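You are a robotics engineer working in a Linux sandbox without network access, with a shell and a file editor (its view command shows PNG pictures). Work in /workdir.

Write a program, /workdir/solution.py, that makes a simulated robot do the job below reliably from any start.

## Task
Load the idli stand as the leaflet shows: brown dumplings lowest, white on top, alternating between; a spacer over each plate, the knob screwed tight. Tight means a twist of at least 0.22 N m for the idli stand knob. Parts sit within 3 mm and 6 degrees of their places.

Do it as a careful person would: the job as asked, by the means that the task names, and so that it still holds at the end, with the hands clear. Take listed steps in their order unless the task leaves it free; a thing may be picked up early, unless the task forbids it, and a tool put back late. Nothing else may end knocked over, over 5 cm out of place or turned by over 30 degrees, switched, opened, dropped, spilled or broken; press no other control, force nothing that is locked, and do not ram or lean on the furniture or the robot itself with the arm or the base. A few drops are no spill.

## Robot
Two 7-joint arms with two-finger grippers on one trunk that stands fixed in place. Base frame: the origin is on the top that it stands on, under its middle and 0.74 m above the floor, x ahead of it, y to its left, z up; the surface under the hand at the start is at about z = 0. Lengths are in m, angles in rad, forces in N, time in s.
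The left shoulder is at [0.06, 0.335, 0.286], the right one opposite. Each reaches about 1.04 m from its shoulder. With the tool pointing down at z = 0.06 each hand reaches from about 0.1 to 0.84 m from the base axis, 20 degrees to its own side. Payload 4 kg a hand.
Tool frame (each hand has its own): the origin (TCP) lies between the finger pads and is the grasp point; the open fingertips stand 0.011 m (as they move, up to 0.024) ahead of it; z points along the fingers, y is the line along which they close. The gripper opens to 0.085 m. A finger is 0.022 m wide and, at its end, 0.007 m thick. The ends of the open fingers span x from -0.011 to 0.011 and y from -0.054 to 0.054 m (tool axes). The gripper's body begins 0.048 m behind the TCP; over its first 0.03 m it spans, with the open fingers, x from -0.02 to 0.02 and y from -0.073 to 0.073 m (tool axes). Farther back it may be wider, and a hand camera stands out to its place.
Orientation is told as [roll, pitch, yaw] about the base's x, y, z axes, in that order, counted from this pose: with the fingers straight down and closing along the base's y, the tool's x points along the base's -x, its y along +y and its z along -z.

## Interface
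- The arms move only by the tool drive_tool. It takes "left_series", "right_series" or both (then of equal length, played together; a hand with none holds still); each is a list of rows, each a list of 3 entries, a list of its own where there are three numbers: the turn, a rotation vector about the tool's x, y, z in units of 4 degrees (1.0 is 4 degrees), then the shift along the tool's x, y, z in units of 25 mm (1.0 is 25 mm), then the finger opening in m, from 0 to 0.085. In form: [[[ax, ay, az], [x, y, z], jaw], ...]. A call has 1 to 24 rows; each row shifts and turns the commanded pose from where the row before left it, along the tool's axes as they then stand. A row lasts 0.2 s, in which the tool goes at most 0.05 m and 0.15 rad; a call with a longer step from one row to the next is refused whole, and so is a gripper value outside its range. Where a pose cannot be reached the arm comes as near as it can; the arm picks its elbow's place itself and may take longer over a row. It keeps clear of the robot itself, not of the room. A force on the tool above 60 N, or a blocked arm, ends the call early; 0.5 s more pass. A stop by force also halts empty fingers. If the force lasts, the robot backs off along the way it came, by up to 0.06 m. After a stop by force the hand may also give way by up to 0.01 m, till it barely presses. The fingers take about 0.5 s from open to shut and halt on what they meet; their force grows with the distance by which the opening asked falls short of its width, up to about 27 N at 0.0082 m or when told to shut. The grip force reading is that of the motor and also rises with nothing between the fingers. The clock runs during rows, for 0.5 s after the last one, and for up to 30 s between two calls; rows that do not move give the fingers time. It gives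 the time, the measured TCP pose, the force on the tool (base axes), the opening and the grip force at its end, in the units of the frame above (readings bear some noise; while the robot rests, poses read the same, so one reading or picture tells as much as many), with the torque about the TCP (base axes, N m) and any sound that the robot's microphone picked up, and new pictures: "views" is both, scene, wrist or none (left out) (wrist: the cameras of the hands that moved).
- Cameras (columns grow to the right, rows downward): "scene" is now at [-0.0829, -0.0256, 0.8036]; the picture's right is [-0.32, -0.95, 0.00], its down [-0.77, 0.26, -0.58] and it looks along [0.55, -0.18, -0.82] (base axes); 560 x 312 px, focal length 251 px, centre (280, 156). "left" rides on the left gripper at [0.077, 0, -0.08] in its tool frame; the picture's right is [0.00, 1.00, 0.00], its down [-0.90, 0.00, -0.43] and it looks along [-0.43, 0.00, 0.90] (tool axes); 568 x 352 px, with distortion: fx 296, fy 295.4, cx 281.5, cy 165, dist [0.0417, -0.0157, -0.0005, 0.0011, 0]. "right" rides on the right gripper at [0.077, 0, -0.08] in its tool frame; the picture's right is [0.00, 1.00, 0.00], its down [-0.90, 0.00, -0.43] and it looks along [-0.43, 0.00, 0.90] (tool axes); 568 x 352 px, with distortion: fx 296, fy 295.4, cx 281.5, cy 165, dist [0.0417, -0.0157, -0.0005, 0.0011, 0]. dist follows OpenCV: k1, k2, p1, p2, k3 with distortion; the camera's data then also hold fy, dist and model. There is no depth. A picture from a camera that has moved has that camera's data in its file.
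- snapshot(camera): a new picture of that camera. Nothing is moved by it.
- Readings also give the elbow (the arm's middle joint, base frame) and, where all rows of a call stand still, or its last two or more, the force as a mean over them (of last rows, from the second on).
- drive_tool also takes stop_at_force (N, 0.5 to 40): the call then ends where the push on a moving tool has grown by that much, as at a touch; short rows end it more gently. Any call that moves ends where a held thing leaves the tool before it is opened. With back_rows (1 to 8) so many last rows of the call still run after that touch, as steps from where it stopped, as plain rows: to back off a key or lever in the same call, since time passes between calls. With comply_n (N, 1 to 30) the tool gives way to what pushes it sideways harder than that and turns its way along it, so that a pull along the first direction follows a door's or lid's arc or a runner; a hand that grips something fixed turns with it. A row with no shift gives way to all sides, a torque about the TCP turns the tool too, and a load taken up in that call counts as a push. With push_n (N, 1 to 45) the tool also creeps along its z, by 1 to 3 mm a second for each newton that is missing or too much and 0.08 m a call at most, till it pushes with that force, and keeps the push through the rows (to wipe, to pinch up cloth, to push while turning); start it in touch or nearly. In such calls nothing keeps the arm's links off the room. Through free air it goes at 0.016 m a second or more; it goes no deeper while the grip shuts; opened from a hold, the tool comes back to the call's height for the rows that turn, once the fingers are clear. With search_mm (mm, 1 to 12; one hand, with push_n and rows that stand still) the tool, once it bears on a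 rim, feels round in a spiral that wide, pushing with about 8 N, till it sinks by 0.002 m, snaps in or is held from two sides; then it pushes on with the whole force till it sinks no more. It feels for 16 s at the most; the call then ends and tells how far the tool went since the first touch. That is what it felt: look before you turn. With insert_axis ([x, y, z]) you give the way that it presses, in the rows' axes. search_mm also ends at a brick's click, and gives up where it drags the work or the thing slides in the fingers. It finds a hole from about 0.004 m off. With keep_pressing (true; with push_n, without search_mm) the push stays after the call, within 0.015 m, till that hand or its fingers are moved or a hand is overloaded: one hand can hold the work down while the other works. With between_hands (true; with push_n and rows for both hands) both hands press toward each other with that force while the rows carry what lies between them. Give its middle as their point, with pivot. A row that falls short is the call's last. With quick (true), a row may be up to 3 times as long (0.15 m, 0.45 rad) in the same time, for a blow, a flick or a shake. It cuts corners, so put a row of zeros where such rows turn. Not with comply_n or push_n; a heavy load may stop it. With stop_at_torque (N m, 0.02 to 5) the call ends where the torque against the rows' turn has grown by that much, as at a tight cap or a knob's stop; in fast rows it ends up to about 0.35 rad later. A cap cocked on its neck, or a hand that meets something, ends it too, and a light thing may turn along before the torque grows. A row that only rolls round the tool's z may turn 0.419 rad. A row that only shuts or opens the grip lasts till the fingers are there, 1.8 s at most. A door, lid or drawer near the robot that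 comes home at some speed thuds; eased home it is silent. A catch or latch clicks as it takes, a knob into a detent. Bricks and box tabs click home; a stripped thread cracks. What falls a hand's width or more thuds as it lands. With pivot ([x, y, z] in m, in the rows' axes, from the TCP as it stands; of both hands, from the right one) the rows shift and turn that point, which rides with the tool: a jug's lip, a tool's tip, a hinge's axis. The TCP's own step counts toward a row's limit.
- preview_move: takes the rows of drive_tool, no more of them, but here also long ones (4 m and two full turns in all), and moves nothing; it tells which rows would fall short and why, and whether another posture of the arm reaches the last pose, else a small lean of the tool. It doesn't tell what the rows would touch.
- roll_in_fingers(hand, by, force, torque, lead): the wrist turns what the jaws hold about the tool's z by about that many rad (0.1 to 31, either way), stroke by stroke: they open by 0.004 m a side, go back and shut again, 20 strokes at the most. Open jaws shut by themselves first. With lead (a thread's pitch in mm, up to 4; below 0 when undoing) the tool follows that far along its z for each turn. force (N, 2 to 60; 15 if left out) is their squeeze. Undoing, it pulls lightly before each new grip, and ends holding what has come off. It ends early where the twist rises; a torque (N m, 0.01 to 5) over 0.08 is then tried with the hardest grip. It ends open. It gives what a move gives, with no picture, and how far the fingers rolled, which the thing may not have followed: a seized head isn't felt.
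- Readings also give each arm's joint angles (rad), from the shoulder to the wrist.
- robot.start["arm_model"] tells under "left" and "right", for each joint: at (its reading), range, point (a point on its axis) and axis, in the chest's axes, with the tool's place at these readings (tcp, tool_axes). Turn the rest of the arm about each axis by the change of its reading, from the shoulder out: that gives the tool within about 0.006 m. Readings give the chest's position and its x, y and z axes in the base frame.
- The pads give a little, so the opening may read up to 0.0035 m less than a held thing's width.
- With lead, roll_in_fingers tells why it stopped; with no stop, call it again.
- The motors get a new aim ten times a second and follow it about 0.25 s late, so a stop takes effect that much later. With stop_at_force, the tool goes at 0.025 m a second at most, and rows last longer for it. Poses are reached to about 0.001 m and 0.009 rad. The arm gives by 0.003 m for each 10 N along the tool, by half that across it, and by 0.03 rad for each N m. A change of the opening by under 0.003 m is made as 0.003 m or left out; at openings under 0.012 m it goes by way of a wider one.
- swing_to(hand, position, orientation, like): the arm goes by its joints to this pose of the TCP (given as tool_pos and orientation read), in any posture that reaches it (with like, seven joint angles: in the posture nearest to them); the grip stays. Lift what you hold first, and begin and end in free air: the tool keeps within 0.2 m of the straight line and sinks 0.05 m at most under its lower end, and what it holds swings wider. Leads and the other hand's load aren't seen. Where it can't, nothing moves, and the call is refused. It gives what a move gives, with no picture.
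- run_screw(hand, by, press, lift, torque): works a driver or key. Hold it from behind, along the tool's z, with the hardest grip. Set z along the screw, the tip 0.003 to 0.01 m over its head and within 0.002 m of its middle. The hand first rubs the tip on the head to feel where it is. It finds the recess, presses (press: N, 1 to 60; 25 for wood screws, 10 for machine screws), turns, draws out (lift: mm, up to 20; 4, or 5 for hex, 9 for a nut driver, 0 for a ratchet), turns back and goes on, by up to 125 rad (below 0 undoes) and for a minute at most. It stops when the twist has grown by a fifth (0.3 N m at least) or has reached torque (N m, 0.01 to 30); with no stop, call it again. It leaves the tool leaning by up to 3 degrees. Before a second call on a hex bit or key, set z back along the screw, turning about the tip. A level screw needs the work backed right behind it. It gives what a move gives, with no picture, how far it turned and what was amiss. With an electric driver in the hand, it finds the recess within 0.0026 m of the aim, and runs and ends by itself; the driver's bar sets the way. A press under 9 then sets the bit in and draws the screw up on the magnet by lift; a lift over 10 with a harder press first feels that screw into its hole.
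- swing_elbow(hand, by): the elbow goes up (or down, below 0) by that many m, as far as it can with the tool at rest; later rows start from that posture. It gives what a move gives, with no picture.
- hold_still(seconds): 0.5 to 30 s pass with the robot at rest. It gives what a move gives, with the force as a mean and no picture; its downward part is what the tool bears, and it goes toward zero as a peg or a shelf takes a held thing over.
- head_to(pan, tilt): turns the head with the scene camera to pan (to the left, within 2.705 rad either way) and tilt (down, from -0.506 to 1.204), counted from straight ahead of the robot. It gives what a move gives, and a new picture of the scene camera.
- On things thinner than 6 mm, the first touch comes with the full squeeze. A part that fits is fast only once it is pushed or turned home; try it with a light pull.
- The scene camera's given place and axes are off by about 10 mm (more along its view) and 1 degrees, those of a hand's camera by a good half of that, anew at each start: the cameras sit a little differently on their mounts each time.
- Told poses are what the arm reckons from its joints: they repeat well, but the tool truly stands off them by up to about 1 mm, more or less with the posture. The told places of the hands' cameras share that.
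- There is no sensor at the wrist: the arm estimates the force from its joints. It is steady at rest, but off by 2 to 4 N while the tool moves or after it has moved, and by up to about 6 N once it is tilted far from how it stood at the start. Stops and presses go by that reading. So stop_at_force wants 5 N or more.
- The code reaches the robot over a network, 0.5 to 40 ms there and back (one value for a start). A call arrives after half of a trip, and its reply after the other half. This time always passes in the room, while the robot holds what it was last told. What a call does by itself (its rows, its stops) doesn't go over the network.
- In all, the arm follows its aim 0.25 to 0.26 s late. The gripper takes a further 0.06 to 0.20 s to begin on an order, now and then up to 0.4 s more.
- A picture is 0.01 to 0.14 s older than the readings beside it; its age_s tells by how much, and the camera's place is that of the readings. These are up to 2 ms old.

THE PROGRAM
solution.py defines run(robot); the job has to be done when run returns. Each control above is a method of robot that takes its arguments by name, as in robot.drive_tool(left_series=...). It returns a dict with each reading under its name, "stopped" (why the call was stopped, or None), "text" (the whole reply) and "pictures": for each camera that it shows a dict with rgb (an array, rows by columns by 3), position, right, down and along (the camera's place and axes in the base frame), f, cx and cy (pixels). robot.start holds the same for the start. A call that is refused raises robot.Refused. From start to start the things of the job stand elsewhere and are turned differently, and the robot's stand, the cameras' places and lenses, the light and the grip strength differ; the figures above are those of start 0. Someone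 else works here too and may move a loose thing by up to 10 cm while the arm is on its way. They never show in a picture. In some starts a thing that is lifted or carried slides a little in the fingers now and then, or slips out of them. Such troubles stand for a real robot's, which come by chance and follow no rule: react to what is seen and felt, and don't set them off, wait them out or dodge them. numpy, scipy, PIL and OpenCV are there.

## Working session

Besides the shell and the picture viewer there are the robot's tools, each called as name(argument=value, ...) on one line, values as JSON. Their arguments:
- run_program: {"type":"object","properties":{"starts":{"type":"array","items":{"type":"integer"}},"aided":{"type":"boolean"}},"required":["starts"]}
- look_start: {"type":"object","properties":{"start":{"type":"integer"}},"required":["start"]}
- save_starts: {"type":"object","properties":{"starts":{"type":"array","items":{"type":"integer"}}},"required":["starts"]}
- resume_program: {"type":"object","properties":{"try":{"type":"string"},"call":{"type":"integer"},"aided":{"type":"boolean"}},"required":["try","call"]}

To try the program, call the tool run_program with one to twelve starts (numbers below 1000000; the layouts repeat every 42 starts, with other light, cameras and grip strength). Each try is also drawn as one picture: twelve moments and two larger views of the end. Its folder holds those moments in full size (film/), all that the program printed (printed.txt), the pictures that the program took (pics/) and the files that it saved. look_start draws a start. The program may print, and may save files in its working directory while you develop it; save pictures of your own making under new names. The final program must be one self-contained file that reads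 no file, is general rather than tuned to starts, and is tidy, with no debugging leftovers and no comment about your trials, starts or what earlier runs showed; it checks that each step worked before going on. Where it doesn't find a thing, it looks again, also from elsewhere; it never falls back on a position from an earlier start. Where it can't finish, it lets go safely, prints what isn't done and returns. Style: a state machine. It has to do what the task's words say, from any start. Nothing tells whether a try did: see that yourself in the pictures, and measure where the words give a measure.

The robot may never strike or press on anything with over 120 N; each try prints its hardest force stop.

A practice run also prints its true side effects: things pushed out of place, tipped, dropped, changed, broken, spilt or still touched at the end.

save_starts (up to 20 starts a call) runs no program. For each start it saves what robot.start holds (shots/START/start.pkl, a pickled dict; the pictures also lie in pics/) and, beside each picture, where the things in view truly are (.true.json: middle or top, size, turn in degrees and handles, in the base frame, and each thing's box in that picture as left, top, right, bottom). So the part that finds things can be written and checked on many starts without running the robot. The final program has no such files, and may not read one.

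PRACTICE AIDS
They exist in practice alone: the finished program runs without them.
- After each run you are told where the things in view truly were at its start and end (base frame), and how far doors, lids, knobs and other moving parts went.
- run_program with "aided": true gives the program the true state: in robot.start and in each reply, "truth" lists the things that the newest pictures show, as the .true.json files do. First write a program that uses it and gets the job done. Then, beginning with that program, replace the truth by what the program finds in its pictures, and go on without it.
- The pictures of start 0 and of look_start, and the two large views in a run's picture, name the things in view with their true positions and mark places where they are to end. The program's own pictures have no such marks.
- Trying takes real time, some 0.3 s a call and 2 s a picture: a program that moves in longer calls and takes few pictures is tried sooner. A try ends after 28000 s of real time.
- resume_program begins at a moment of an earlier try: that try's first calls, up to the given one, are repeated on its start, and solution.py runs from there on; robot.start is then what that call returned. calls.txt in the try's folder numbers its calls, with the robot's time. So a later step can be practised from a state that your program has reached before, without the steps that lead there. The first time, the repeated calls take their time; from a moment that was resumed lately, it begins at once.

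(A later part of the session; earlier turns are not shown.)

```bash
cd /workdir; sed -n 231,660p src/m_job.py
```

```text
    def candidates(self):
        """The loose parts that would do for the present step: any on the stand, or else all; the nearest first."""
        parts = [part for part in self.world.loose if part.kind is RECIPE[self.done].kind]
        return sorted(list(filter(self.world.on_stand, parts)) or parts, key=lambda part: gap(part.at, self.goal().at))

    def workable(self, options):
        """The first of these transfers for whose carrying there is a free way; later ones after setbacks."""
        skip = self.tries // 2 % max(len(options), 1)
        for option in (options[skip:] + options[:skip])[:5]:
            arm, part = self.world.arms[option.side], option.part
            position, axes = arm.forward(option.pick_joints)[:2]
            load = part.seen_from(position - self.world.hover(part) * UP, axes)
            balls = np.vstack([hand_balls(part.kind.width), load.balls()])
            if route(arm, self.world.around(option.side, [part]), option.pick_joints, option.place_joints,
                     balls, axes.T @ UP):
                return option
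        return None

    def staging(self, part, goal):
        """A transfer that puts a part where it can be taken for its goal."""
        world = self.world
        for point in world.free_spots(part)[::3][:25]:
            moved = Thing(part.kind, at_height(point, 0), turn(2, part.yaw))
            world.loose.remove(part)
            onward = world.transfers(moved, goal, world.parked)
            world.loose.append(part)
            plan = onward and onward[0].cost < 4 and self.workable(world.transfers(part, moved, self.joints()))
            if plan:
                return plan
        return None

    def preparation(self):
        """A transfer that is needed before building: the stand into reach, or a small part away from it."""
        world = self.world
        if not world.can_build_at(world.stand.at):
            spots = world.stand.at + np.vstack([ring(radius, 0, 16) for radius in (0.02, 0.03, 0.04, 0.046)])
            for point in spots:
                plan = world.can_build_at(point, 2.0) and self.workable(
                    world.transfers(world.stand, Thing(STAND, point), self.joints()))
                if plan:
                    return plan
        for part in world.loose:
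            if part.kind in (SPACER, KNOB) and not world.stays_in_reach(part):
                seat = Thing(part.kind, at_height(world.stand.at, COLLAR_TOP + TIER * (3 if part.kind is KNOB else 0.6)))
                plan = self.staging(part, seat)
                if plan:
                    return plan
        return None

    def choose(self):
        """Picks the next transfer."""
        if self.done == len(RECIPE):
            return State.FINISH
        if self.astray:
            return State.LOCATE
        if self.missing() > self.written_off or not self.world.stand or not self.candidates():
            return State.SEARCH
        goal, parts = self.goal(), self.candidates()
        if self.world.on_stand(parts[0]) and goal.kind in DUMPLINGS and gap(parts[0].at, goal.at) < SNUG:
            self.world.loose.remove(parts[0])
            return State.CHECK
        plans = chain([self.preparation()] if self.done == 0 else [],
                      (self.workable(self.world.transfers(part, goal, self.joints())) for part in parts),
                      (self.staging(part, goal) for part in parts))
        self.plan = next(filter(None, plans), None)
        if self.plan is None:
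            raise Trouble(f"no way found to place {RECIPE[self.done]}")
        if self.rig.hands[self.plan.side].mount is None:
            return State.CALIBRATE
        return State.AIM if self.plan.goal.kind is PLATE and self.building() else State.PICK

    # ------------------------------------------------------------ one transfer

    def aim(self):
        """Finds the rod from where the plate will be held, as the plate will hide it."""
        self.travel(self.plan.side, self.plan.place_joints)
        self.expect_stand(self.hand.look())
        return State.PICK

    def expect_stand(self, view):
        """Follows the stand in a picture, which has to show it where the transfer under way leads."""
        self.astray = self.world.follow_stand(view) is None
        if self.astray or gap(self.goal().at, self.plan.goal.at) > 0.012:
            raise Trouble("the stand is not where it was")

    def pick(self):
        """Looks at the part from above, takes it and lifts it."""
        world, plan = self.world, self.plan
        part, kind, planned = plan.part, plan.part.kind, plan.part.at.copy()
        self.travel(plan.side, plan.pick_joints)
        hand = self.hand
        view = hand.look()
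        accept = (lambda sighting: in_place(sighting, part)) if world.on_stand(part) else confirmed
        sighting = find_near(view, part, STANDING, accept, [other for other in world.things() if other is not part])
        if sighting is None:
            if part in world.loose:
                world.loose.remove(part)
            self.hints.append(planned)
            self.observe(view)
            raise Trouble(f"the {kind.name} is not where it was")
        part.at, part.axes = sighting.thing.at, sighting.thing.axes
        self.observe(view)
        free = world.approaches(plan.side, part, plan.lean, np.array([plan.pick_heading]), world.around(plan.side, [part]))
        if gap(part.at, planned) > 0.012 or not np.isfinite(free.cost).any():
            raise Trouble(f"the way down to the {kind.name} has to be planned anew")
        grip = part.at + grip_offset(kind, plan.pick_heading, plan.lean)
        hand.opening = kind.clear
        hand.move(grip + world.hover(part) * UP, tool_axes(plan.pick_heading, plan.lean))
        hand.reach(grip + 0.03 * UP)
        hand.reach(grip, step=0.008, stop_at_force=7)
        self.take_hold(hand, kind)
        hand.load = part.seen_from(*hand.pose)
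        hand.load.at[1] = 0
        self.fumbles = 0
        if part in world.loose:
            world.loose.remove(part)
        hand.rise(world.hover(part) if kind is not STAND else 0.01, step=0.015)
        return State.CARRY

    @staticmethod
    def take_hold(hand, kind):
        """Shuts the fingers on a rigid part; closes in on a dumpling by steps that cannot crush it."""
        if kind in DUMPLINGS:
            for opening in (0.034, 0.034, 0.033):
                hand.grip(0.041)
                hand.grip(0.0375)
                if hand.squeeze(opening):
                    break
        else:
            hand.grip(0.0)
            if abs(hand.width - kind.width) > 0.004:
                raise Trouble(f"the fingers did not shut on the {kind.name}")

    def check_load(self, view):
        """Measures how the part sits in the fingers; False if it is not seen there."""
        hand, kind = self.hand, self.hand.load.kind
        if kind not in DUMPLINGS and abs(hand.width - kind.width) > 0.004:
            return False
        along = turn(2, bearing((0, 0), hand.pose[1][:, 1]))
        ways = (freedom((0.0005, 0.003, 0.003), (0.05, 0.02, 0.02), along) if kind is PLATE
                else freedom((0.0005, 0.001 if kind in DUMPLINGS else 0.002, 0.002), (), along))
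        for reach in (0.003, 0.008):
            sighting = fit(view, hand.held, ways, reach)
            if in_fingers(sighting):
                hand.load = sighting.thing.seen_from(*hand.pose)
                return True
        return False

    def peek(self):
        """Looks past the held part, whether the stand is still where it was."""
        world, hand, top = self.world, self.hand, self.world.top()
        leans = self.plan.lean / DEG - np.array([15, 30] if hand.load.kind is PLATE else [0, 15])
        options = [(cost + 0.3 * travel_cost(joints, hand.joints) + 0.6 * travel_cost(joints, self.plan.place_joints),
                    joints) for sight in PAST_LOAD for distance in (0.33, 0.40)
                   for cost, joints in world.viewpoints(hand.side, top.middle, distance, leans, sight, hand.balls())]
        for _ in range(2):
            if not options:
                break
            best = min(options, key=lambda option: option[0])[1]
            options = [option for option in options if travel_cost(option[1], best) > 0.5]
            if self.try_travel(hand.side, best):
                view = hand.look()
                view.cover(hand.held.place(1.05 * hand.held.skin(24)))
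                self.astray = world.follow_stand(view, slack=0.009) is None
                if not self.astray:
                    break
        if self.astray:
            raise Trouble("the stand is not where it was")

    def carry(self):
        """Brings the part over its place, and looks at both."""
        hand, kind = self.hand, self.hand.load.kind
        if kind is STAND:
            return State.SET_DOWN
        if self.building() and (kind is PLATE or self.astray):
            self.peek()
        if self.building() and gap(self.goal().at, self.plan.goal.at) > 0.008 and not self.aim_anew(self.goal()):
            return State.PUT_BACK
        self.travel(hand.side, self.plan.place_joints)
        self.unsure = self.building()
        if kind is KNOB and self.building():
            hand.roll(-hand.roll_left(-1))
        view = hand.look()
        if not self.check_load(view):
            raise Trouble(f"the {kind.name} does not sit in the fingers as it did")
        if not self.building():
            return State.SET_DOWN
        if kind is not PLATE:
            view.cover(hand.held.place(1.1 * hand.held.skin(24)))
            self.expect_stand(view)
        return State.SCREW if kind is KNOB else State.FILL if kind in DUMPLINGS else State.THREAD

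    def present(self, goal, z, **options):
        """Holds the part level over a goal, with its base at height z."""
        hand, part = self.hand, self.hand.held
        axes = Rotation.align_vectors([UP], [part.axes[:, 2]])[0].as_matrix() @ hand.pose[1]
        if self.world.keyed(goal):
            axes = turn(2, wrap(goal.yaw - hand.load.carried_to(np.zeros(3), axes).yaw, 90 * DEG)) @ axes
        hand.reach(at_height(goal.at, z), axes, hand.load.at, **options)

    def let_go(self, opening):
        """Opens the fingers and goes straight up from the part."""
        hand, part = self.hand, self.hand.held
        hand.load = None
        hand.grip(opening)
        hand.rise(self.world.hover(part))
        hand.grip(0.085)

    def feel_for_rod(self, goal):
        """Dabs the held part down, each time where the rod is likeliest, until it passes the rod's shoulder."""
        hand = self.hand
        offsets = level_grid((0, 0), 0.004, 0.00025)
        chance = 1 / (1 + (np.linalg.norm(offsets, axis=-1) / 0.0015) ** 2) ** 2
        for _ in range(24):
            best = offsets.reshape(-1, 3)[ndimage.gaussian_filter(chance, 1.5, mode="constant").argmax()]
            self.present(Thing(goal.kind, goal.at + best, goal.axes), ROD_TOP + 0.005)
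            hand.rise(-0.032, step=0.005, stop_at_force=5)
            miss = np.linalg.norm(offsets - at_height(hand.held.at - goal.at, 0), axis=-1)
            if hand.held.at[2] > (ROD_TOP + ROD_SHOULDER) / 2:
                chance *= 1 - 0.9 * np.exp(-(miss / 0.0012) ** 4)
            else:
                chance *= (1 - 0.85 * np.exp(-(miss / 0.0006) ** 4)) * (0.05 + np.exp(-(miss / 0.0018) ** 4))
                if hand.held.at[2] > ROD_SHOULDER - 0.007:
                    hand.nudge_down(8)
                if hand.held.at[2] < ROD_SHOULDER - 0.007:
                    return
            hand.rise(ROD_TOP + 0.005 - hand.held.at[2])
        raise Trouble(f"the {goal.kind.name} does not find the rod")

    def thread(self):
        """Lowers a plate or a spacer down the rod until it rests."""
        hand, goal = self.hand, self.goal()
        self.feel_for_rod(goal)
        for _ in range(5):
            hand.rise(goal.at[2] - 0.006 - hand.held.at[2], step=0.006, stop_at_force=6)
            stuck_at = hand.held.at[2]
            if stuck_at < goal.at[2] + 0.003:
                break
            hand.nudge_down(10)
            if hand.held.at[2] > stuck_at - 0.003:
                if stuck_at < goal.at[2] + 0.009:
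                    break
                hand.rise(0.004)
        else:
            raise Trouble(f"the {goal.kind.name} does not go down the rod")
        self.let_go(goal.kind.clear)
        return State.CHECK

    def fill(self):
        """Puts a dumpling into its well, after a close look at the plate."""
        hand, goal, top = self.hand, self.goal(), self.world.top()
        self.present(goal, goal.at[2] + 0.025)
        view = hand.look()
        view.cover(hand.held.place(1.1 * hand.held.skin(24)))
        cover_rod(view, self.world.stand)
        sighting = fit(view, top, STACKED, 0.003)
        if sighting and len(sighting.holes) >= 3:
            well = well_of(sighting.thing, RECIPE[self.done].well)
            if gap(well, goal.at) < 0.004:
                goal.at[:2] = well[:2]
        self.present(goal, goal.at[2] + 0.002, step=0.006, within=0.0005)
        self.let_go(0.044)
        return State.CHECK

    def screw(self):
        """Sets the knob on the rod and gives it the first turn, in which it has to sink."""
        hand = self.hand
        self.present(self.goal(), ROD_TOP + 0.006, within=0.0004)
        hand.rise(-0.014, step=0.003, stop_at_force=6)
        hand.press_down(6)
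        start, stroke = hand.pose[0][2], hand.roll_left(1)
        hand.roll(stroke, step=0.3, push_n=6)
        sunk = start - hand.pose[0][2]
        hand.move(hand.pose[0])
        if sunk < 0.4 * PITCH * stroke / (2 * np.pi):
            hand.roll(-hand.roll_left(-1))
            raise Trouble("the knob did not catch the thread")
        hand.load = None
        return State.TIGHTEN

    def tighten(self):
        """Runs the knob down stroke by stroke, pressing the stand to the table, and proves it tight."""
        seat = self.goal().at + 0.004 * UP + grip_offset(KNOB, 0.0, 0.0)
        if np.linalg.norm(self.hand.pose[0] - seat) > 0.02:
            self.travel(self.plan.side, self.plan.place_joints)
            self.expect_stand(self.hand.look())
            self.hand.reach(seat + 0.035 * UP)
        hand = self.hand

        def regrip(back):
            hand.move(hand.pose[0])
            hand.grip(KNOB.clear)
            if back:
                hand.roll(-hand.roll_left(-1))
            hand.reach(seat, tool_axes(bearing((0, 0), hand.pose[1][:, 0]), 0.0), within=0.001)
            self.take_hold(hand, KNOB)

        for number in range(14):
            regrip(back=True)
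            if hand.roll(hand.roll_left(1), step=0.3, push_n=10 if number < 4 else 20, stop_at_torque=SEAT_TWIST):
                regrip(back=hand.roll_left(1) < 1.2)
                if hand.roll(min(hand.roll_left(1), 1.8), step=0.09, push_n=20, stop_at_torque=PROOF_TWIST):
                    break
        else:
            raise Trouble("the knob does not get tight")
        self.tight = True
        hand.grip(KNOB.clear)
        hand.rise(0.07)
        hand.grip(0.085)
        return State.CHECK

    def sight_goal(self, view):
        """The present step's part at its place in a picture, or None."""
        world, kind = self.world, RECIPE[self.done].kind
        if kind is PLATE:
            return world.follow_stand(view, self.goal())
        if world.follow_stand(view) is None:
            return None
        if kind in DUMPLINGS:
            cover_rod(view, world.stand)
        goal = self.goal()
        if kind is KNOB and not self.tight:
            goal.at[2] += 0.004
        sighting = fit(view, goal, STANDING if kind in DUMPLINGS else STACKED, 0.006)
        return sighting if in_place(sighting, goal) else None

    def check(self):
        """Looks whether the present step's part sits in its place; from elsewhere too, if it does not show."""
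        world, kind = self.world, RECIPE[self.done].kind
        self.unsure = False
        views = chain([self.hand.look()], (self.look_at(self.goal().at, distance, [self.hand.side], leans)
                                           for distance, leans in ((0.26, (20, 40)), (0.40, (20, 40, 60)))))
        for view in filter(None, views):
            sighting = self.sight_goal(view)
            if sighting:
                break
        else:
            self.hints.append(world.stand.at)
            raise Trouble(f"{RECIPE[self.done]} is not seen in its place")
        if kind is KNOB and not self.tight:
            self.unsure = True
            return State.TIGHTEN
        part, goal = sighting.thing, self.goal()
        if kind in DUMPLINGS and gap(part.at, goal.at) > SNUG or world.keyed(goal) and (
                abs(wrap(part.yaw - goal.yaw, 90 * DEG)) > 3 * DEG):
            world.loose.append(Thing(kind, at_height(part.at, goal.at[2]), turn(2, part.yaw)))
            raise Trouble(f"{RECIPE[self.done]} has to be set right")
        world.stack.append(Thing(kind, goal.at, turn(2, part.yaw)))
        self.done, self.tries = self.done + 1, 0
        self.observe(view)
        return State.CHOOSE

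    # ------------------------------------------------------------ when it goes otherwise

    def recover(self):
        """Gets the hand clear, and finds out whether it still has its part."""
        hand = self.hand
        hand.aim = hand.pose
        self.fumbles += 1
        if hand.load:
            self.hints.append(hand.held.at)
            if not self.check_load(hand.look()):
                self.fumbles += 1
                if not hand.feels_load():
                    hand.load = None
        if not hand.load:
            hand.grip(max(hand.opening, hand.width + 0.012) if hand.width < 0.07 else 0.085)
        near = self.world.stand and gap(hand.pose[0], self.world.stand.at) < 0.15
        height = max((ROD_TOP + 0.07 if near else 0.12) - hand.pose[0][2], 0.005)
        if hand.rise(height, step=0.015, stop_at_force=12) and hand.load:
            self.let_go(hand.load.kind.clear)
        if hand.load:
            return State.CARRY if self.fumbles < 3 else State.PUT_BACK
        hand.grip(0.085)
        return State.CHECK if self.unsure else State.CHOOSE

    def put_back(self):
        """Takes a part that cannot go on to its goal to a free place, where it can be taken anew."""
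        world, part = self.world, self.plan.part
        home = [part.at] if part.kind in DUMPLINGS and not world.on_stand(part) else []
        for point in chain(home, world.free_spots(part)[::2][:30]):
            if self.aim_anew(Thing(part.kind, point)) and self.try_travel(self.hand.side, self.plan.place_joints):
                self.unsure = False
                return State.SET_DOWN
        raise Trouble(f"there is no place to put the {part.kind.name} down")

    def set_down(self):
        """Puts the held part on the table or on the tray."""
        hand, goal = self.hand, self.plan.goal
        if goal.kind in DUMPLINGS:
            self.present(goal, goal.at[2] + 0.015)
            self.present(goal, goal.at[2] + 0.002, step=0.005)
        else:
            above = 0.01 if goal.kind is STAND else 0.03
            self.present(goal, goal.at[2] + above)
            hand.rise(-above - 0.008, step=0.004, stop_at_force=5)
        self.let_go(goal.kind.clear)
        if goal.kind is STAND:
            self.world.stand.at = goal.at
        else:
            self.world.loose.append(goal)
        self.observe(hand.look())
        return State.CHOOSE

    def finish(self):
        self.park(self.hand)
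        print("The idli stand is loaded and its knob is tight.")
        return State.END

    def give_up(self):
        """Sets down what is in the hand, gets clear and tells what is left."""
        print(f"Not done: {RECIPE[self.done]} and the {len(RECIPE) - self.done - 1} steps after it.")
        hand = self.hand
        hand.aim = hand.pose
        if hand.load:
            hand.rise(-hand.held.at[2], step=0.006, stop_at_force=5)
            hand.load = None
        hand.grip(min(hand.width + 0.02, 0.085))
        hand.move(at_height(hand.pose[0], max(hand.pose[0][2], ROD_TOP + 0.09)))
        return State.END


def run(robot):
    Job(robot).run()
```

```bash
cd /workdir; cat dev/w.py; cat dev/at0.py; cat dev/at1.py; cat dev/at2.py; cat dev/lg.py dev/lk.py; cat dev/dry.py; cat dev/xb.py
```

```text
import pickle as _pk, time as _tm, traceback as _tb
_KINDS={'idli stand foot':STAND,'idli plate':PLATE,'brass spacer':SPACER,'ragi dumpling':BROWN,'rice dumpling':WHITE}
def _thing(t):
    k=_KINDS[t['name']]; th=Thing(k,at_height(t['centre'],0 if k is STAND else t['centre'][2]-k.height/2),turn(2,np.radians(t['yaw']))); th.raw=t; return th
def run(robot):
    np.set_printoptions(precision=1,suppress=True,linewidth=200)
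    log=open('log.txt','w',buffering=1); looks=[]; G={'truth':[],'state':'','calls':0}; t0=_tm.time()
    def L(*a): print(*a,file=log)
    def mm(v): return (np.asarray(v)*1e3).round(1)
    def err(th):
        c=[t for t in G['truth'] if t.kind is th.kind]
        if not c: return 'n/a'
        t=min(c,key=lambda t:np.linalg.norm(t.at-th.at))
        return f"{mm(th.at-t.at)}"+(f" yaw{wrap(th.yaw-t.yaw,np.pi/2)/DEG:.1f}" if th.kind is PLATE else '')+f" tilt{th.tilt/DEG:.0f}/{t.raw['tilt']}"
    class R:
        Refused=robot.Refused; start=robot.start
        def __getattr__(s,name):
            def f(**kw):
                r=getattr(robot,name)(**kw); G['calls']+=1
                if r.get('truth') is not None: G['truth']=[_thing(t) for t in r['truth'] if t['name'] in _KINDS]; G['raw']=r['truth']
                x=[l[:100] for l in r.get('text','').split('\n') if 'heard' in l or 'went since' in l]
                if name=='swing_to' and np.linalg.norm(np.array(r[kw['hand']+'_tool_pos'])-kw['position'])>0.004: L('     swing off',G['calls'],mm(np.array(r[kw['hand']+'_tool_pos'])-kw['position']),np.round(kw['like'],2).tolist(),r[kw['hand']+'_joint angles'],r['text'][:150])
                if r.get('stopped') or x:
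                    h=job.hand; L('     *',G['calls'],name,(r.get('stopped') or '')[:75],x or '',mm(r[h.side+'_tool_pos']),'F',r[h.side+'_ft_force'],'Tz',r[h.side+'_wrist_torque'][2],'w',r[h.side+'_width'],r[h.side+'_grasp_force'])
                return r
            return f
    job=Job(R()); W=job.world
    _look=Hand.look
    def look(h):
        v=_look(h); looks.append(dict(pic=v.picture,pose=h.pose,width=h.width,side=h.side,mount=h.mount,truth=G.get('raw'),state=G['state'],done=job.done,hidden=cv2.imencode('.png',v.hidden)[1],
            load=h.load and (h.load.kind.name,h.load.at.copy(),h.load.axes.copy()),things=[(t.kind.name,t.at.copy(),t.axes.copy(),t in W.stack) for t in W.things()]))
        looks[-1]['pic']=dict(v.picture,rgb=cv2.imencode('.png',v.rgb)[1]); return v
    Hand.look=look
    _cl=Job.check_load
    def cl(s,v):
        a=s.hand.held; ok=_cl(s,v); L('   load',len(looks)-1,ok,'before',err(a),'after',err(s.hand.held),'w',s.hand.width,s.hand.reading('grasp_force')); return ok
    Job.check_load=cl
    _cal=globals()['calibrate']
    def cal(v,s):
        m,sc=_cal(v,s); L('   mount',(m[:3]/DEG).round(2).tolist(),mm(m[3:]),'scatter %.2f'%sc,[len(x.holes) for x in s]); return m,sc
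    globals()['calibrate']=cal
    _th=Job.take_hold
    def th(h,k):
        if job.plan and G['state']=='pick': L('   part err',err(job.plan.part))
        _th(h,k); L('   hold',h.width,h.reading('grasp_force'))
    Job.take_hold=staticmethod(th)
    _lg=job.let_go
    def lg(o):
        if G['state']=='fill':
            T=[t for t in G['truth'] if t.kind is PLATE and abs(t.at[2]-W.top().at[2])<0.004]
            if T: G['well']=min((well_of(T[0],i) for i in range(4)),key=lambda w:gap(w,job.goal().at))
        _lg(o)
    job.let_go=lg
    def wrapstate(name):
        f=getattr(job,name)
        def g():
            G['state']=name; n=len(looks); c=G['calls']
            try: r=f()
            except Trouble as e: L(f'{name} [{c}] looks {n}-{len(looks)-1} TROUBLE {e}',[(t.kind.name,mm(t.at).tolist(),t.raw['tilt']) for t in G['truth'] if t.raw['tilt']>2]); raise
            p=job.plan; x=''
            if name=='choose' and p: x=f'#{job.done} {p.part.kind.name} {p.side} lean {p.lean/DEG:.0f} cost {p.cost:.1f} from {mm(p.part.at)} to {mm(p.goal.at)} -> {r.name}'
            if name in('aim','carry','locate') and W.stand: x='top err '+err(W.top())
            if name=='thread': x='plate/spacer '+str(mm(job.hand.pose[0]))
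            if name=='check' and r is State.CHOOSE:
                t=W.stack[-1]; x='goal-truth '+err(t)+' top '+err(W.top())
                D=[d for d in G['truth'] if d.kind is t.kind and np.linalg.norm(d.at-t.at)<0.012]
                if t.kind in DUMPLINGS and D and 'well' in G: x+=f" INWELL {gap(D[0].at,G['well'])*1e3:.1f}" 
            if name=='survey': x=f'table {mm(W.table.centre)} {W.table.heading/DEG:.0f} leaflet {mm(W.leaflet.centre)} tray {mm(W.tray.centre)} {W.tray.heading/DEG:.0f}'
            if name=='search': x=f'lacking {[W.lacking(k) for k in SUPPLY]}'
            if x or name not in('pick','set_down','fill'): L(f'{name} [{c}] looks {n}-{len(looks)-1} t{job.rig.state["t"]:.0f} r{_tm.time()-t0:.0f}',x)
            return r
        setattr(job,name,g)
    for st in State:
        if st is not State.END: wrapstate(st.name.lower())
    try: job.run()
    except Exception: print(_tb.format_exc()[-900:]); L(_tb.format_exc())
    finally: _pk.dump(looks,open('looks.pkl','wb'))
    print('tilted',[(t.kind.name,mm(t.at).tolist(),t.raw['tilt']) for t in G['truth'] if t.raw['tilt']>2])
    print('done',job.done,'troubles',job.troubles,'real',round(_tm.time()-t0))
from lk import *
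def cases():
  for run in ('041_start7','041_start2','038_start5','038_start1'):
    ls=looks(run); log={l.split()[0]:l for l in open(glob.glob(f'/workdir/runs/{run}*/log.txt')[0])}
    for tag,line in log.items():
        L=[l for l in ls if l['state'].split()[0]==tag and 'drop' not in l['state']]
        if not L or 'trouble' in line: continue
        kind=next(k for k in (BROWN,WHITE,SPACER,KNOB) if k.name in line); V=[view(l) for l in L]
        pos,ax=L[0]['pose']; mid=pos+ax@(CAMERA+0.17*BETWEEN_FINGERS)
        T=[t for l in L for t in truth(l) if t.kind is kind and gap(t.at,mid)<0.01]
        if T or kind is KNOB or run[2]=='1': yield run[-1]+'.'+tag,kind,V,mid,T[0].raw['tilt'] if T else None
def crop(v,p,ths=(),z=1.5):
    c=v.project(p); s=v.scale_at(p)*0.056
    im=draw(v,ths,2,dim=False) if ths else cv2.resize(v.rgb,None,fx=2,fy=2,interpolation=cv2.INTER_CUBIC)
    return cv2.resize(cv2.getRectSubPix(im,(int(2*s),int(2*s)),tuple(map(float,2*c+0.5))),(105,105),interpolation=cv2.INTER_AREA)
def sheet(rows):
    ims=[]
    for name,row in rows:
        while len(row)<3: row.append(np.zeros_like(row[0]))
        im=np.hstack(row); cv2.putText(im,name,(2,12),0,0.45,(0,255,255),1); ims.append(im)
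    while len(ims)%4: ims.append(np.zeros_like(ims[0]))
    cv2.imwrite('m1.png',np.vstack([np.hstack(ims[i:i+4]) for i in range(0,len(ims),4)])[...,::-1])
if __name__=='__main__': sheet([(f'{n} {t}',[crop(v,mid) for v in V]) for n,k,V,mid,t in cases() if len(V)>1])
from at0 import *
import time
TILTS={SPACER:(90,),KNOB:(62,90,180),BROWN:(73,92,135),WHITE:(73,92,135)}
def resting(kind, middle, tilt, heading, floor):
    part = Thing(kind, np.zeros(3), turn(2, heading) @ turn(1, tilt))
    part.at = at_height(middle - part.middle, floor - part.place(part.skin(24))[:, 2].min())
    return part
def along(corners,count):
    corners=np.vstack([corners,corners[:1]]); run=np.r_[0,np.cumsum(np.linalg.norm(np.diff(corners,axis=0),axis=1))]
    s=np.linspace(0,run[-1],count,endpoint=False)
    p=np.c_[np.interp(s,run,corners[:,0]),np.interp(s,run,corners[:,1])]
    t=np.roll(p,1,0)-np.roll(p,-1,0); return p,t[:,::-1]*(1,-1)/np.linalg.norm(t,axis=1,keepdims=True)
def lines(v,part):
    """pixels, normals and weights"""
    skin=part.place(part.skin(36))
    p,n=along(cv2.convexHull(v.project(skin).astype(np.float32))[:,0],60); out=[(p,n)]
    if (v.origin-part.at)@part.axes[:,2]<0: out.append(along(v.project(skin[:36]),24))
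    p,n=map(np.vstack,zip(*out)); 
    if part.kind not in DUMPLINGS: return p,n,None,None
    rings=skin.reshape(-1,36,3)[1:]; lo,hi=rings[:-1],rings[1:]
    facing=(np.cross(np.roll(lo,-1,1)-np.roll(lo,1,1),hi-lo)); facing/=np.linalg.norm(facing,axis=-1,keepdims=True)
    eye=v.origin-lo; eye/=np.linalg.norm(eye,axis=-1,keepdims=True); ok=(facing*eye).sum(-1)>0.35
    a,b=v.project(lo[ok]),v.project(hi[ok]); t=(b-a)/np.linalg.norm(b-a,axis=1,keepdims=True)
    return p,n,np.vstack([0.75*a+0.25*b,0.25*a+0.75*b]),np.vstack([t,t])[:,::-1]*(1,-1)
def ev(v,p,n,sh,SAT):
    g=v.sample(v.grad,p+sh); a=np.linalg.norm(g[...,:3]*n[:,:1]+g[...,3:]*n[:,1:],axis=-1); b=np.linalg.norm(g[...,:3]*n[:,1:]-g[...,3:]*n[:,:1],axis=-1)
    return ((a-b)/(a+b+SAT)*v.shows(p+sh))
def score(v,part,slack=0.005,SAT=0.05,S2=0.02,W=1.0):
    p,n,q,m=lines(v,part)
    sc=v.scale_at(part.middle); sh=level_grid((0,0),slack*sc,1.0)[...,:2].reshape(-1,1,2)
    s=ev(v,p,n,sh,SAT).mean(1)
    if q is not None and len(q): s=s+W*ev(v,q,m,sh,S2).sum(1)/150
    return s.max(),sh[s.argmax(),0]
def prep(v,B=0.8):
    c=cv2.GaussianBlur(v.colour,(0,0),B); gy,gx=np.gradient(c,axis=(0,1)); g=np.concatenate([gx,gy],-1)/(c[...,:1]+15)
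    v.gx,v.gy=g[...,:3].copy(),g[...,3:].copy(); v.grad='g'; s=v.sample
    v.sample=lambda im,px:np.concatenate([s(v.gx,px),s(v.gy,px)],-1) if isinstance(im,str) else s(im,px)
def att(V,kind,mid,**kw):
    H=[resting(kind,mid,0,0,0)]+[resting(kind,mid,t*DEG,h*DEG,0) for t in TILTS[kind] for h in (range(0,360,15) if t<180 else [0])]
    S=np.array([[score(v,h,**kw)[0] for v in V] for h in H]); return H,S
if __name__=='__main__':
  rows=[]; kw=eval(sys.argv[1]) if len(sys.argv)>1 else {}
  for n,k,V,mid,t in cases():
    if t is None or k not in DUMPLINGS: continue
    for v in V: prep(v)
    t0=time.time(); H,S=att(V,k,mid,**kw); m=S.mean(1); i=m.argmax(); j=1+m[1:].argmax(); b=H[i]
    far=[x for x,h in enumerate(H) if h.axes[:,2]@b.axes[:,2]<0.7 and (k is not SPACER or abs(h.axes[:,2]@b.axes[:,2])<0.7)]
    print(f"{t}>{b.tilt/DEG:.0f}/{bearing((0,0),b.axes[:,2])/DEG:.0f}:{(m[0]-m[j])*100:.0f}({(S[0,0]-S[1:,0].max())*100:.0f})",end=' ')
    row=[]
    for v in V:
        d=score(v,b)[1]; bb=Thing(k,b.at+v.onto([v.project(b.middle)+d],b.middle[2])[0]-b.middle,b.axes); row.append(crop(v,mid,[bb]))
    rows.append((f'{n} {t}',row))
  sheet(rows)
from at0 import *
def pleats(v,part,N=10,full=False):
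    z=np.arange(0.015,0.0291,0.002); r=np.interp(z,*np.array(part.kind.profile).T[::-1])
    rings=np.array([ring(a,b,60) for a,b in zip(r,z)]); best=0
    px=v.project(part.place(rings))[None]+level_grid((0,0),0.002*v.scale_at(part.middle),1.0)[...,:2].reshape(-1,1,1,2)
    I=v.sample(v.light,px); ok=v.shows(px)
    I=(I-ndimage.uniform_filter1d(I,6,axis=-1,mode='wrap'))*ok; I=np.clip(I,-0.03,0.03)
    F=np.abs(np.fft.rfft(I.mean(1),axis=-1))**2
    s=F[:,N]/F[:,3:20].sum(1)
    return F[s.argmax()] if full else s.max()
if __name__=='__main__':
  for n,k,V,mid,t in cases():
    if t is None or k not in DUMPLINGS: continue
    out=[]
    for v in V:
        g=Thing(k,at_height(mid,0)); s=fit(v,g,reach=0.005); out.append(f"{pleats(v,s.thing if s else g):.2f}"+('' if confirmed(s) else '?'))
    print(t,k.name[0],*out,end=' | ')
  print()
  for run in ('034_start1','034_start5','034_start9'):
    R={}
    for l in looks(run):
        if l['state'] not in('pick','check'): continue
        v=view(l); st=RECIPE[l['done']]
        if st.kind not in DUMPLINGS: continue
        T=[t for t in truth(l) if t.kind is st.kind and t.raw['tilt']<3 and v.shows(v.project(t.middle))]
        if not T: continue
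        t=min(T,key=lambda t:gap(t.at,l['pose'][0])); s=fit(v,t,reach=0.004)
        if s and gap(t.at,l['pose'][0])<0.03: R.setdefault((l['state'],t.kind.name[0]),[]).append(round(pleats(v,s.thing),2))
    for k,x in R.items(): print(run,k,sorted(x))
import sys,glob,re
# lg.py RUNDIRPREFIX [before] [from] [to]
f=glob.glob(f'/workdir/runs/{sys.argv[1]}*/log.txt')[0]; n=int(sys.argv[2]) if len(sys.argv)>2 else 2
lo=int(sys.argv[3]) if len(sys.argv)>3 else 0; hi=int(sys.argv[4]) if len(sys.argv)>4 else 10**9
L=[l.rstrip() for l in open(f) if not l.startswith('recover')]
keep=set(); call=0; calls=[]
for i,l in enumerate(L):
    m=re.search(r'^\w+ \[(\d+)\]|\* (\d+)',l)
    if m: call=int(m.group(1) or m.group(2))
    calls.append(call)
    if 'TROUBLE' in l or n>50: keep|=set(range(max(i-n,0) if n<50 else i,i+1))
last=-1
for i in sorted(keep):
    if not lo<=calls[i]<=hi: continue
    l=L[i].replace('drive_tool stopped in ','').replace('the force on the tool changed by as much as','force').replace('the held thing left the tool; the commanded','LEFT').replace(' hand)',')').replace(' dumpling','').replace('tilt0/0','')
    l=re.sub(r' +',' ',re.sub(r' t\d+ r\d+','',l)).replace('looks ','L')
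    if i!=last+1: print('..')
    print(l[:170]); last=i
import pickle, sys, glob
sys.path.insert(0,'/workdir/dev')
from core import *
from mont import mont
np.set_printoptions(precision=1,suppress=True,linewidth=200)
KINDS={k.name:k for k in (PLATE,SPACER,KNOB,BROWN,WHITE,STAND)}
TK={'idli stand foot':STAND,'idli plate':PLATE,'brass spacer':SPACER,'ragi dumpling':BROWN,'rice dumpling':WHITE}
def mm(v): return (np.asarray(v)*1e3).round(1)
def looks(run):
    if isinstance(run,str): return pickle.load(open(glob.glob(f"/workdir/runs/{run}*/looks.pkl")[0],"rb"))
    return pickle.load(open(glob.glob(f'/workdir/runs/{run:03d}_*/looks.pkl')[0],'rb'))
def view(l):
    v=View(dict(l['pic'],rgb=cv2.imdecode(l['pic']['rgb'],-1)),l['mount']); v.hidden=cv2.imdecode(l['hidden'],-1); return v
def things(l): return [Thing(KINDS[n],a,x) for n,a,x,s in l['things']]
def held(l): return l['load'] and Thing(KINDS[l['load'][0]],*l['load'][1:]).carried_to(*l['pose'])
def truth(l):
    out=[]
    for t in l['truth'] or []:
        if t['name'] in TK:
            k=TK[t['name']]; th=Thing(k,at_height(t['centre'],0 if k is STAND else t['centre'][2]-k.height/2),turn(2,np.radians(t['yaw']))); th.raw=t; out.append(th)
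    return out
def draw(v,ths,scale=2,col=(255,0,0),img=None,dim=True):
    if img is None:
        img=v.rgb.copy()
        if dim: img[v.hidden>0]=(img[v.hidden>0]*0.75).astype(np.uint8)
        img=cv2.resize(img,None,fx=scale,fy=scale,interpolation=cv2.INTER_CUBIC)
    for t in ths:
        if t is None: continue
        p,n=outline(v,t)
        for q in (v.project(t.place(p))+0.5)*scale-0.5: cv2.circle(img,tuple(np.round(q).astype(int).tolist()),1,col,-1)
        if t.kind is PLATE:
            for q in (v.project(t.place(STEAM_HOLES))+0.5)*scale-0.5: cv2.circle(img,tuple(np.round(q).astype(int).tolist()),5,col,1)
    return img
def show(ls,idx,out='/workdir/dev/m1.png',cols=2,scale=1.4,marks=True):
    ims=[]
    for i in idx:
        l=ls[i]; v=view(l)
        im=draw(v,(things(l)+[held(l)]) if marks else [],scale,dim=marks)
        cv2.putText(im,f"{i} {l['state']} #{l['done']}",(5,18),0,0.6,(0,0,255),2); ims.append(im)
    while len(ims)%cols: ims.append(np.zeros_like(ims[0]))
    cv2.imwrite(out,np.vstack([np.hstack(ims[i:i+cols]) for i in range(0,len(ims),cols)])[...,::-1])
def desc(s):
    return s and f"{s.thing.kind.name} at {mm(s.thing.at)} yaw {s.thing.yaw/DEG:.1f} tilt {s.thing.tilt/DEG:.1f} shown {s.shown:.2f} sup {s.support:.2f} holes {len(s.holes)} in {[round(x,2) for x in s.inside.values()]} dl {s.contrast('light'):.2f} dw {s.contrast('warmth'):.2f}"
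if __name__=='__main__':
    ls=looks(int(sys.argv[1]) if sys.argv[1].isdigit() else sys.argv[1]); idx=[int(a) for a in sys.argv[2:] if a.isdigit()]
    show(ls,idx,cols=min(len(idx),2 if len(idx)<5 else 3),scale=1.4 if len(idx)<5 else 1,marks='raw' not in sys.argv)
import sys,time,os
os.environ['OMP_NUM_THREADS']='1'; os.environ['OPENBLAS_NUM_THREADS']='1'
sys.path.insert(0,'/workdir/dev'); os.chdir('/workdir/dev')
from lay import *
np.set_printoptions(precision=3,suppress=True,linewidth=200)
class FH(Hand):
    def __init__(s,side,arm,j): s.side=side; s.arm=arm; s.j=j; s.load=None; s.mount=np.zeros(6); s.w=0.085; s.swings=0
    joints=property(lambda s:s.j); pose=property(lambda s:s.arm.forward(s.j)[:2]); width=property(lambda s:s.w)
    def swing(s,j): s.j=j; s.swings+=1
def cached(s):
    f=f'/tmp/lay{s}.pkl'
    if not os.path.exists(f):
        st,W=world(s); pickle.dump(({k:st[k] for k in('arm_model','chest position')},[(p.centre,p.heading,p.size) for p in(W.table,W.leaflet,W.tray)],[(t.kind.name,t.at,t.axes) for t in W.loose+[W.stand]]),open(f,'wb'))
    st,P,T=pickle.load(open(f,'rb')); W=World({h:Arm(st,h) for h in SIDES}); K={k.name:k for k in(PLATE,SPACER,KNOB,BROWN,WHITE,STAND)}
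    W.table,W.leaflet,W.tray=[Patch(*p) for p in P]; T=[Thing(K[n],a,x) for n,a,x in T]; W.stand=T[-1]; W.loose=T[:-1]
    W.choose_parking()
    D=[t for t in W.loose if t.kind in DUMPLINGS]
    for x in (-1.5,-0.5,0.5,1.5):
        for y in (-1,0,1):
            p=W.tray.world((x*0.0685,y*0.0685,0.004))
            if all(gap(p,t.at)>0.035 for t in D): W.loose.append(Thing(BROWN if W.lacking(BROWN)>0 else WHITE,p))
    rng=np.random.default_rng(s); made=[]
    for k in (PLATE,SPACER,KNOB):
        while W.lacking(k)>0:
            t=Thing(k,W.stand.at.copy()); S=W.free_spots(t); S=S[W.table.local(S)[:,1]<0.15]; t.at=S[rng.integers(min(len(S),120))]; W.loose.append(t); made.append(k.name)
    return W,made
def mk(s):
    W,made=cached(s); job=Job.__new__(Job)
    class R: pass
    job.rig=R(); job.rig.hands={h:FH(h,W.arms[h],W.parked[h]) for h in SIDES}
    job.world=W; job.hand=job.rig.hands['right']; job.plan=None; job.done=job.tries=job.fumbles=job.troubles=0; job.hints=[]; job.written_off=99; job.unsure=job.astray=job.tight=False
    return job,made
def dry(s,verbose=False):
    job,made=mk(s); W=job.world; t0=time.time(); out=[]; worst=0; sides=''
    while job.done<len(RECIPE) and job.tries<3 and len(out)<8:
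        try:
            t1=time.time(); job.choose(); p=job.plan
            if verbose: print(job.done,p.part.kind.name,p.side,round(p.lean/DEG),round(p.cost,1),p.part.at,p.goal.at,round(time.time()-t1,1))
            job.travel(p.side,p.pick_joints); h=job.hand
            pos,ax=h.pose; h.load=p.part.seen_from(pos-W.hover(p.part)*UP,ax); h.w=p.part.kind.width
            if p.part is W.stand: W.stand.at=p.goal.at; out.append('stand'); h.load=None; h.w=.085; h.j=p.place_joints; continue
            W.loose.remove(p.part)
            try: job.travel(p.side,p.place_joints)
            except Trouble: W.loose.append(p.part); raise
            finally: h.load=None; h.w=0.085
            worst=max(worst,p.cost); sides+=p.side[0]
            if job.building(): W.stack.append(p.goal); job.done+=1; job.tries=0
            else: W.loose.append(p.goal); out.append(f'stage#{job.done}:{p.part.kind.name[:5]}')
        except Trouble as e: job.tries+=1; out.append(f'!#{job.done}:{str(e)[:14]}')
    print(s,'OK ' if job.done==len(RECIPE) else 'FAIL',f'{time.time()-t0:.0f}s worst {worst:.1f} sw {sum(h.swings for h in job.rig.hands.values())}',sides,W.stand.at[:2],*out,made or '',flush=True)
if __name__=='__main__':
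    A=[int(a) for a in sys.argv[1:] if a.isdigit()]
    if 'v' in sys.argv: dry(A[0],True)
    else:
        from multiprocessing import Pool
        with Pool(2) as P: P.map(dry,A or range(30),1)
_KINDS={'idli stand foot':STAND,'idli plate':PLATE,'brass spacer':SPACER,'ragi dumpling':BROWN,'rice dumpling':WHITE}
def _thing(t):
    k=_KINDS[t['name']]; th=Thing(k,at_height(t['centre'],0 if k is STAND else t['centre'][2]-k.height/2),turn(2,np.radians(t['yaw']))); th.raw=t; return th
def mm(v): return (np.asarray(v)*1e3).round(1)
def truth_of(robot):
    return [_thing(t) for t in robot.snapshot(camera='scene')['truth'] if t['name'] in _KINDS]
def setup(robot):
    np.set_printoptions(precision=1,suppress=True,linewidth=200)
    job=Job(robot); job.survey(); W=job.world
    T=truth_of(robot); W.loose=[t for t in T if t.kind is not STAND]+[p for p in W.loose if all(gap(p.at,t.at)>0.03 for t in T)]
    W.stand=next((t for t in T if t.kind is STAND),W.stand)
    return job,W
def over(job,part,side,leans=(0,10,-10,20)):
    W=job.world
    for lean in np.multiply(leans,DEG):
        r=W.approaches(side,part,lean,HEADINGS,W.around(side,[part]))
        c=np.nan_to_num(r.cost+0.2*travel_cost(r.joints,job.rig.hands[side].joints),nan=np.inf)
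        if c.min()<6:
            i,k=np.unravel_index(c.argmin(),c.shape); job.travel(side,r.joints[i,k]); return part.at+grip_offset(part.kind,HEADINGS[i],lean)
```

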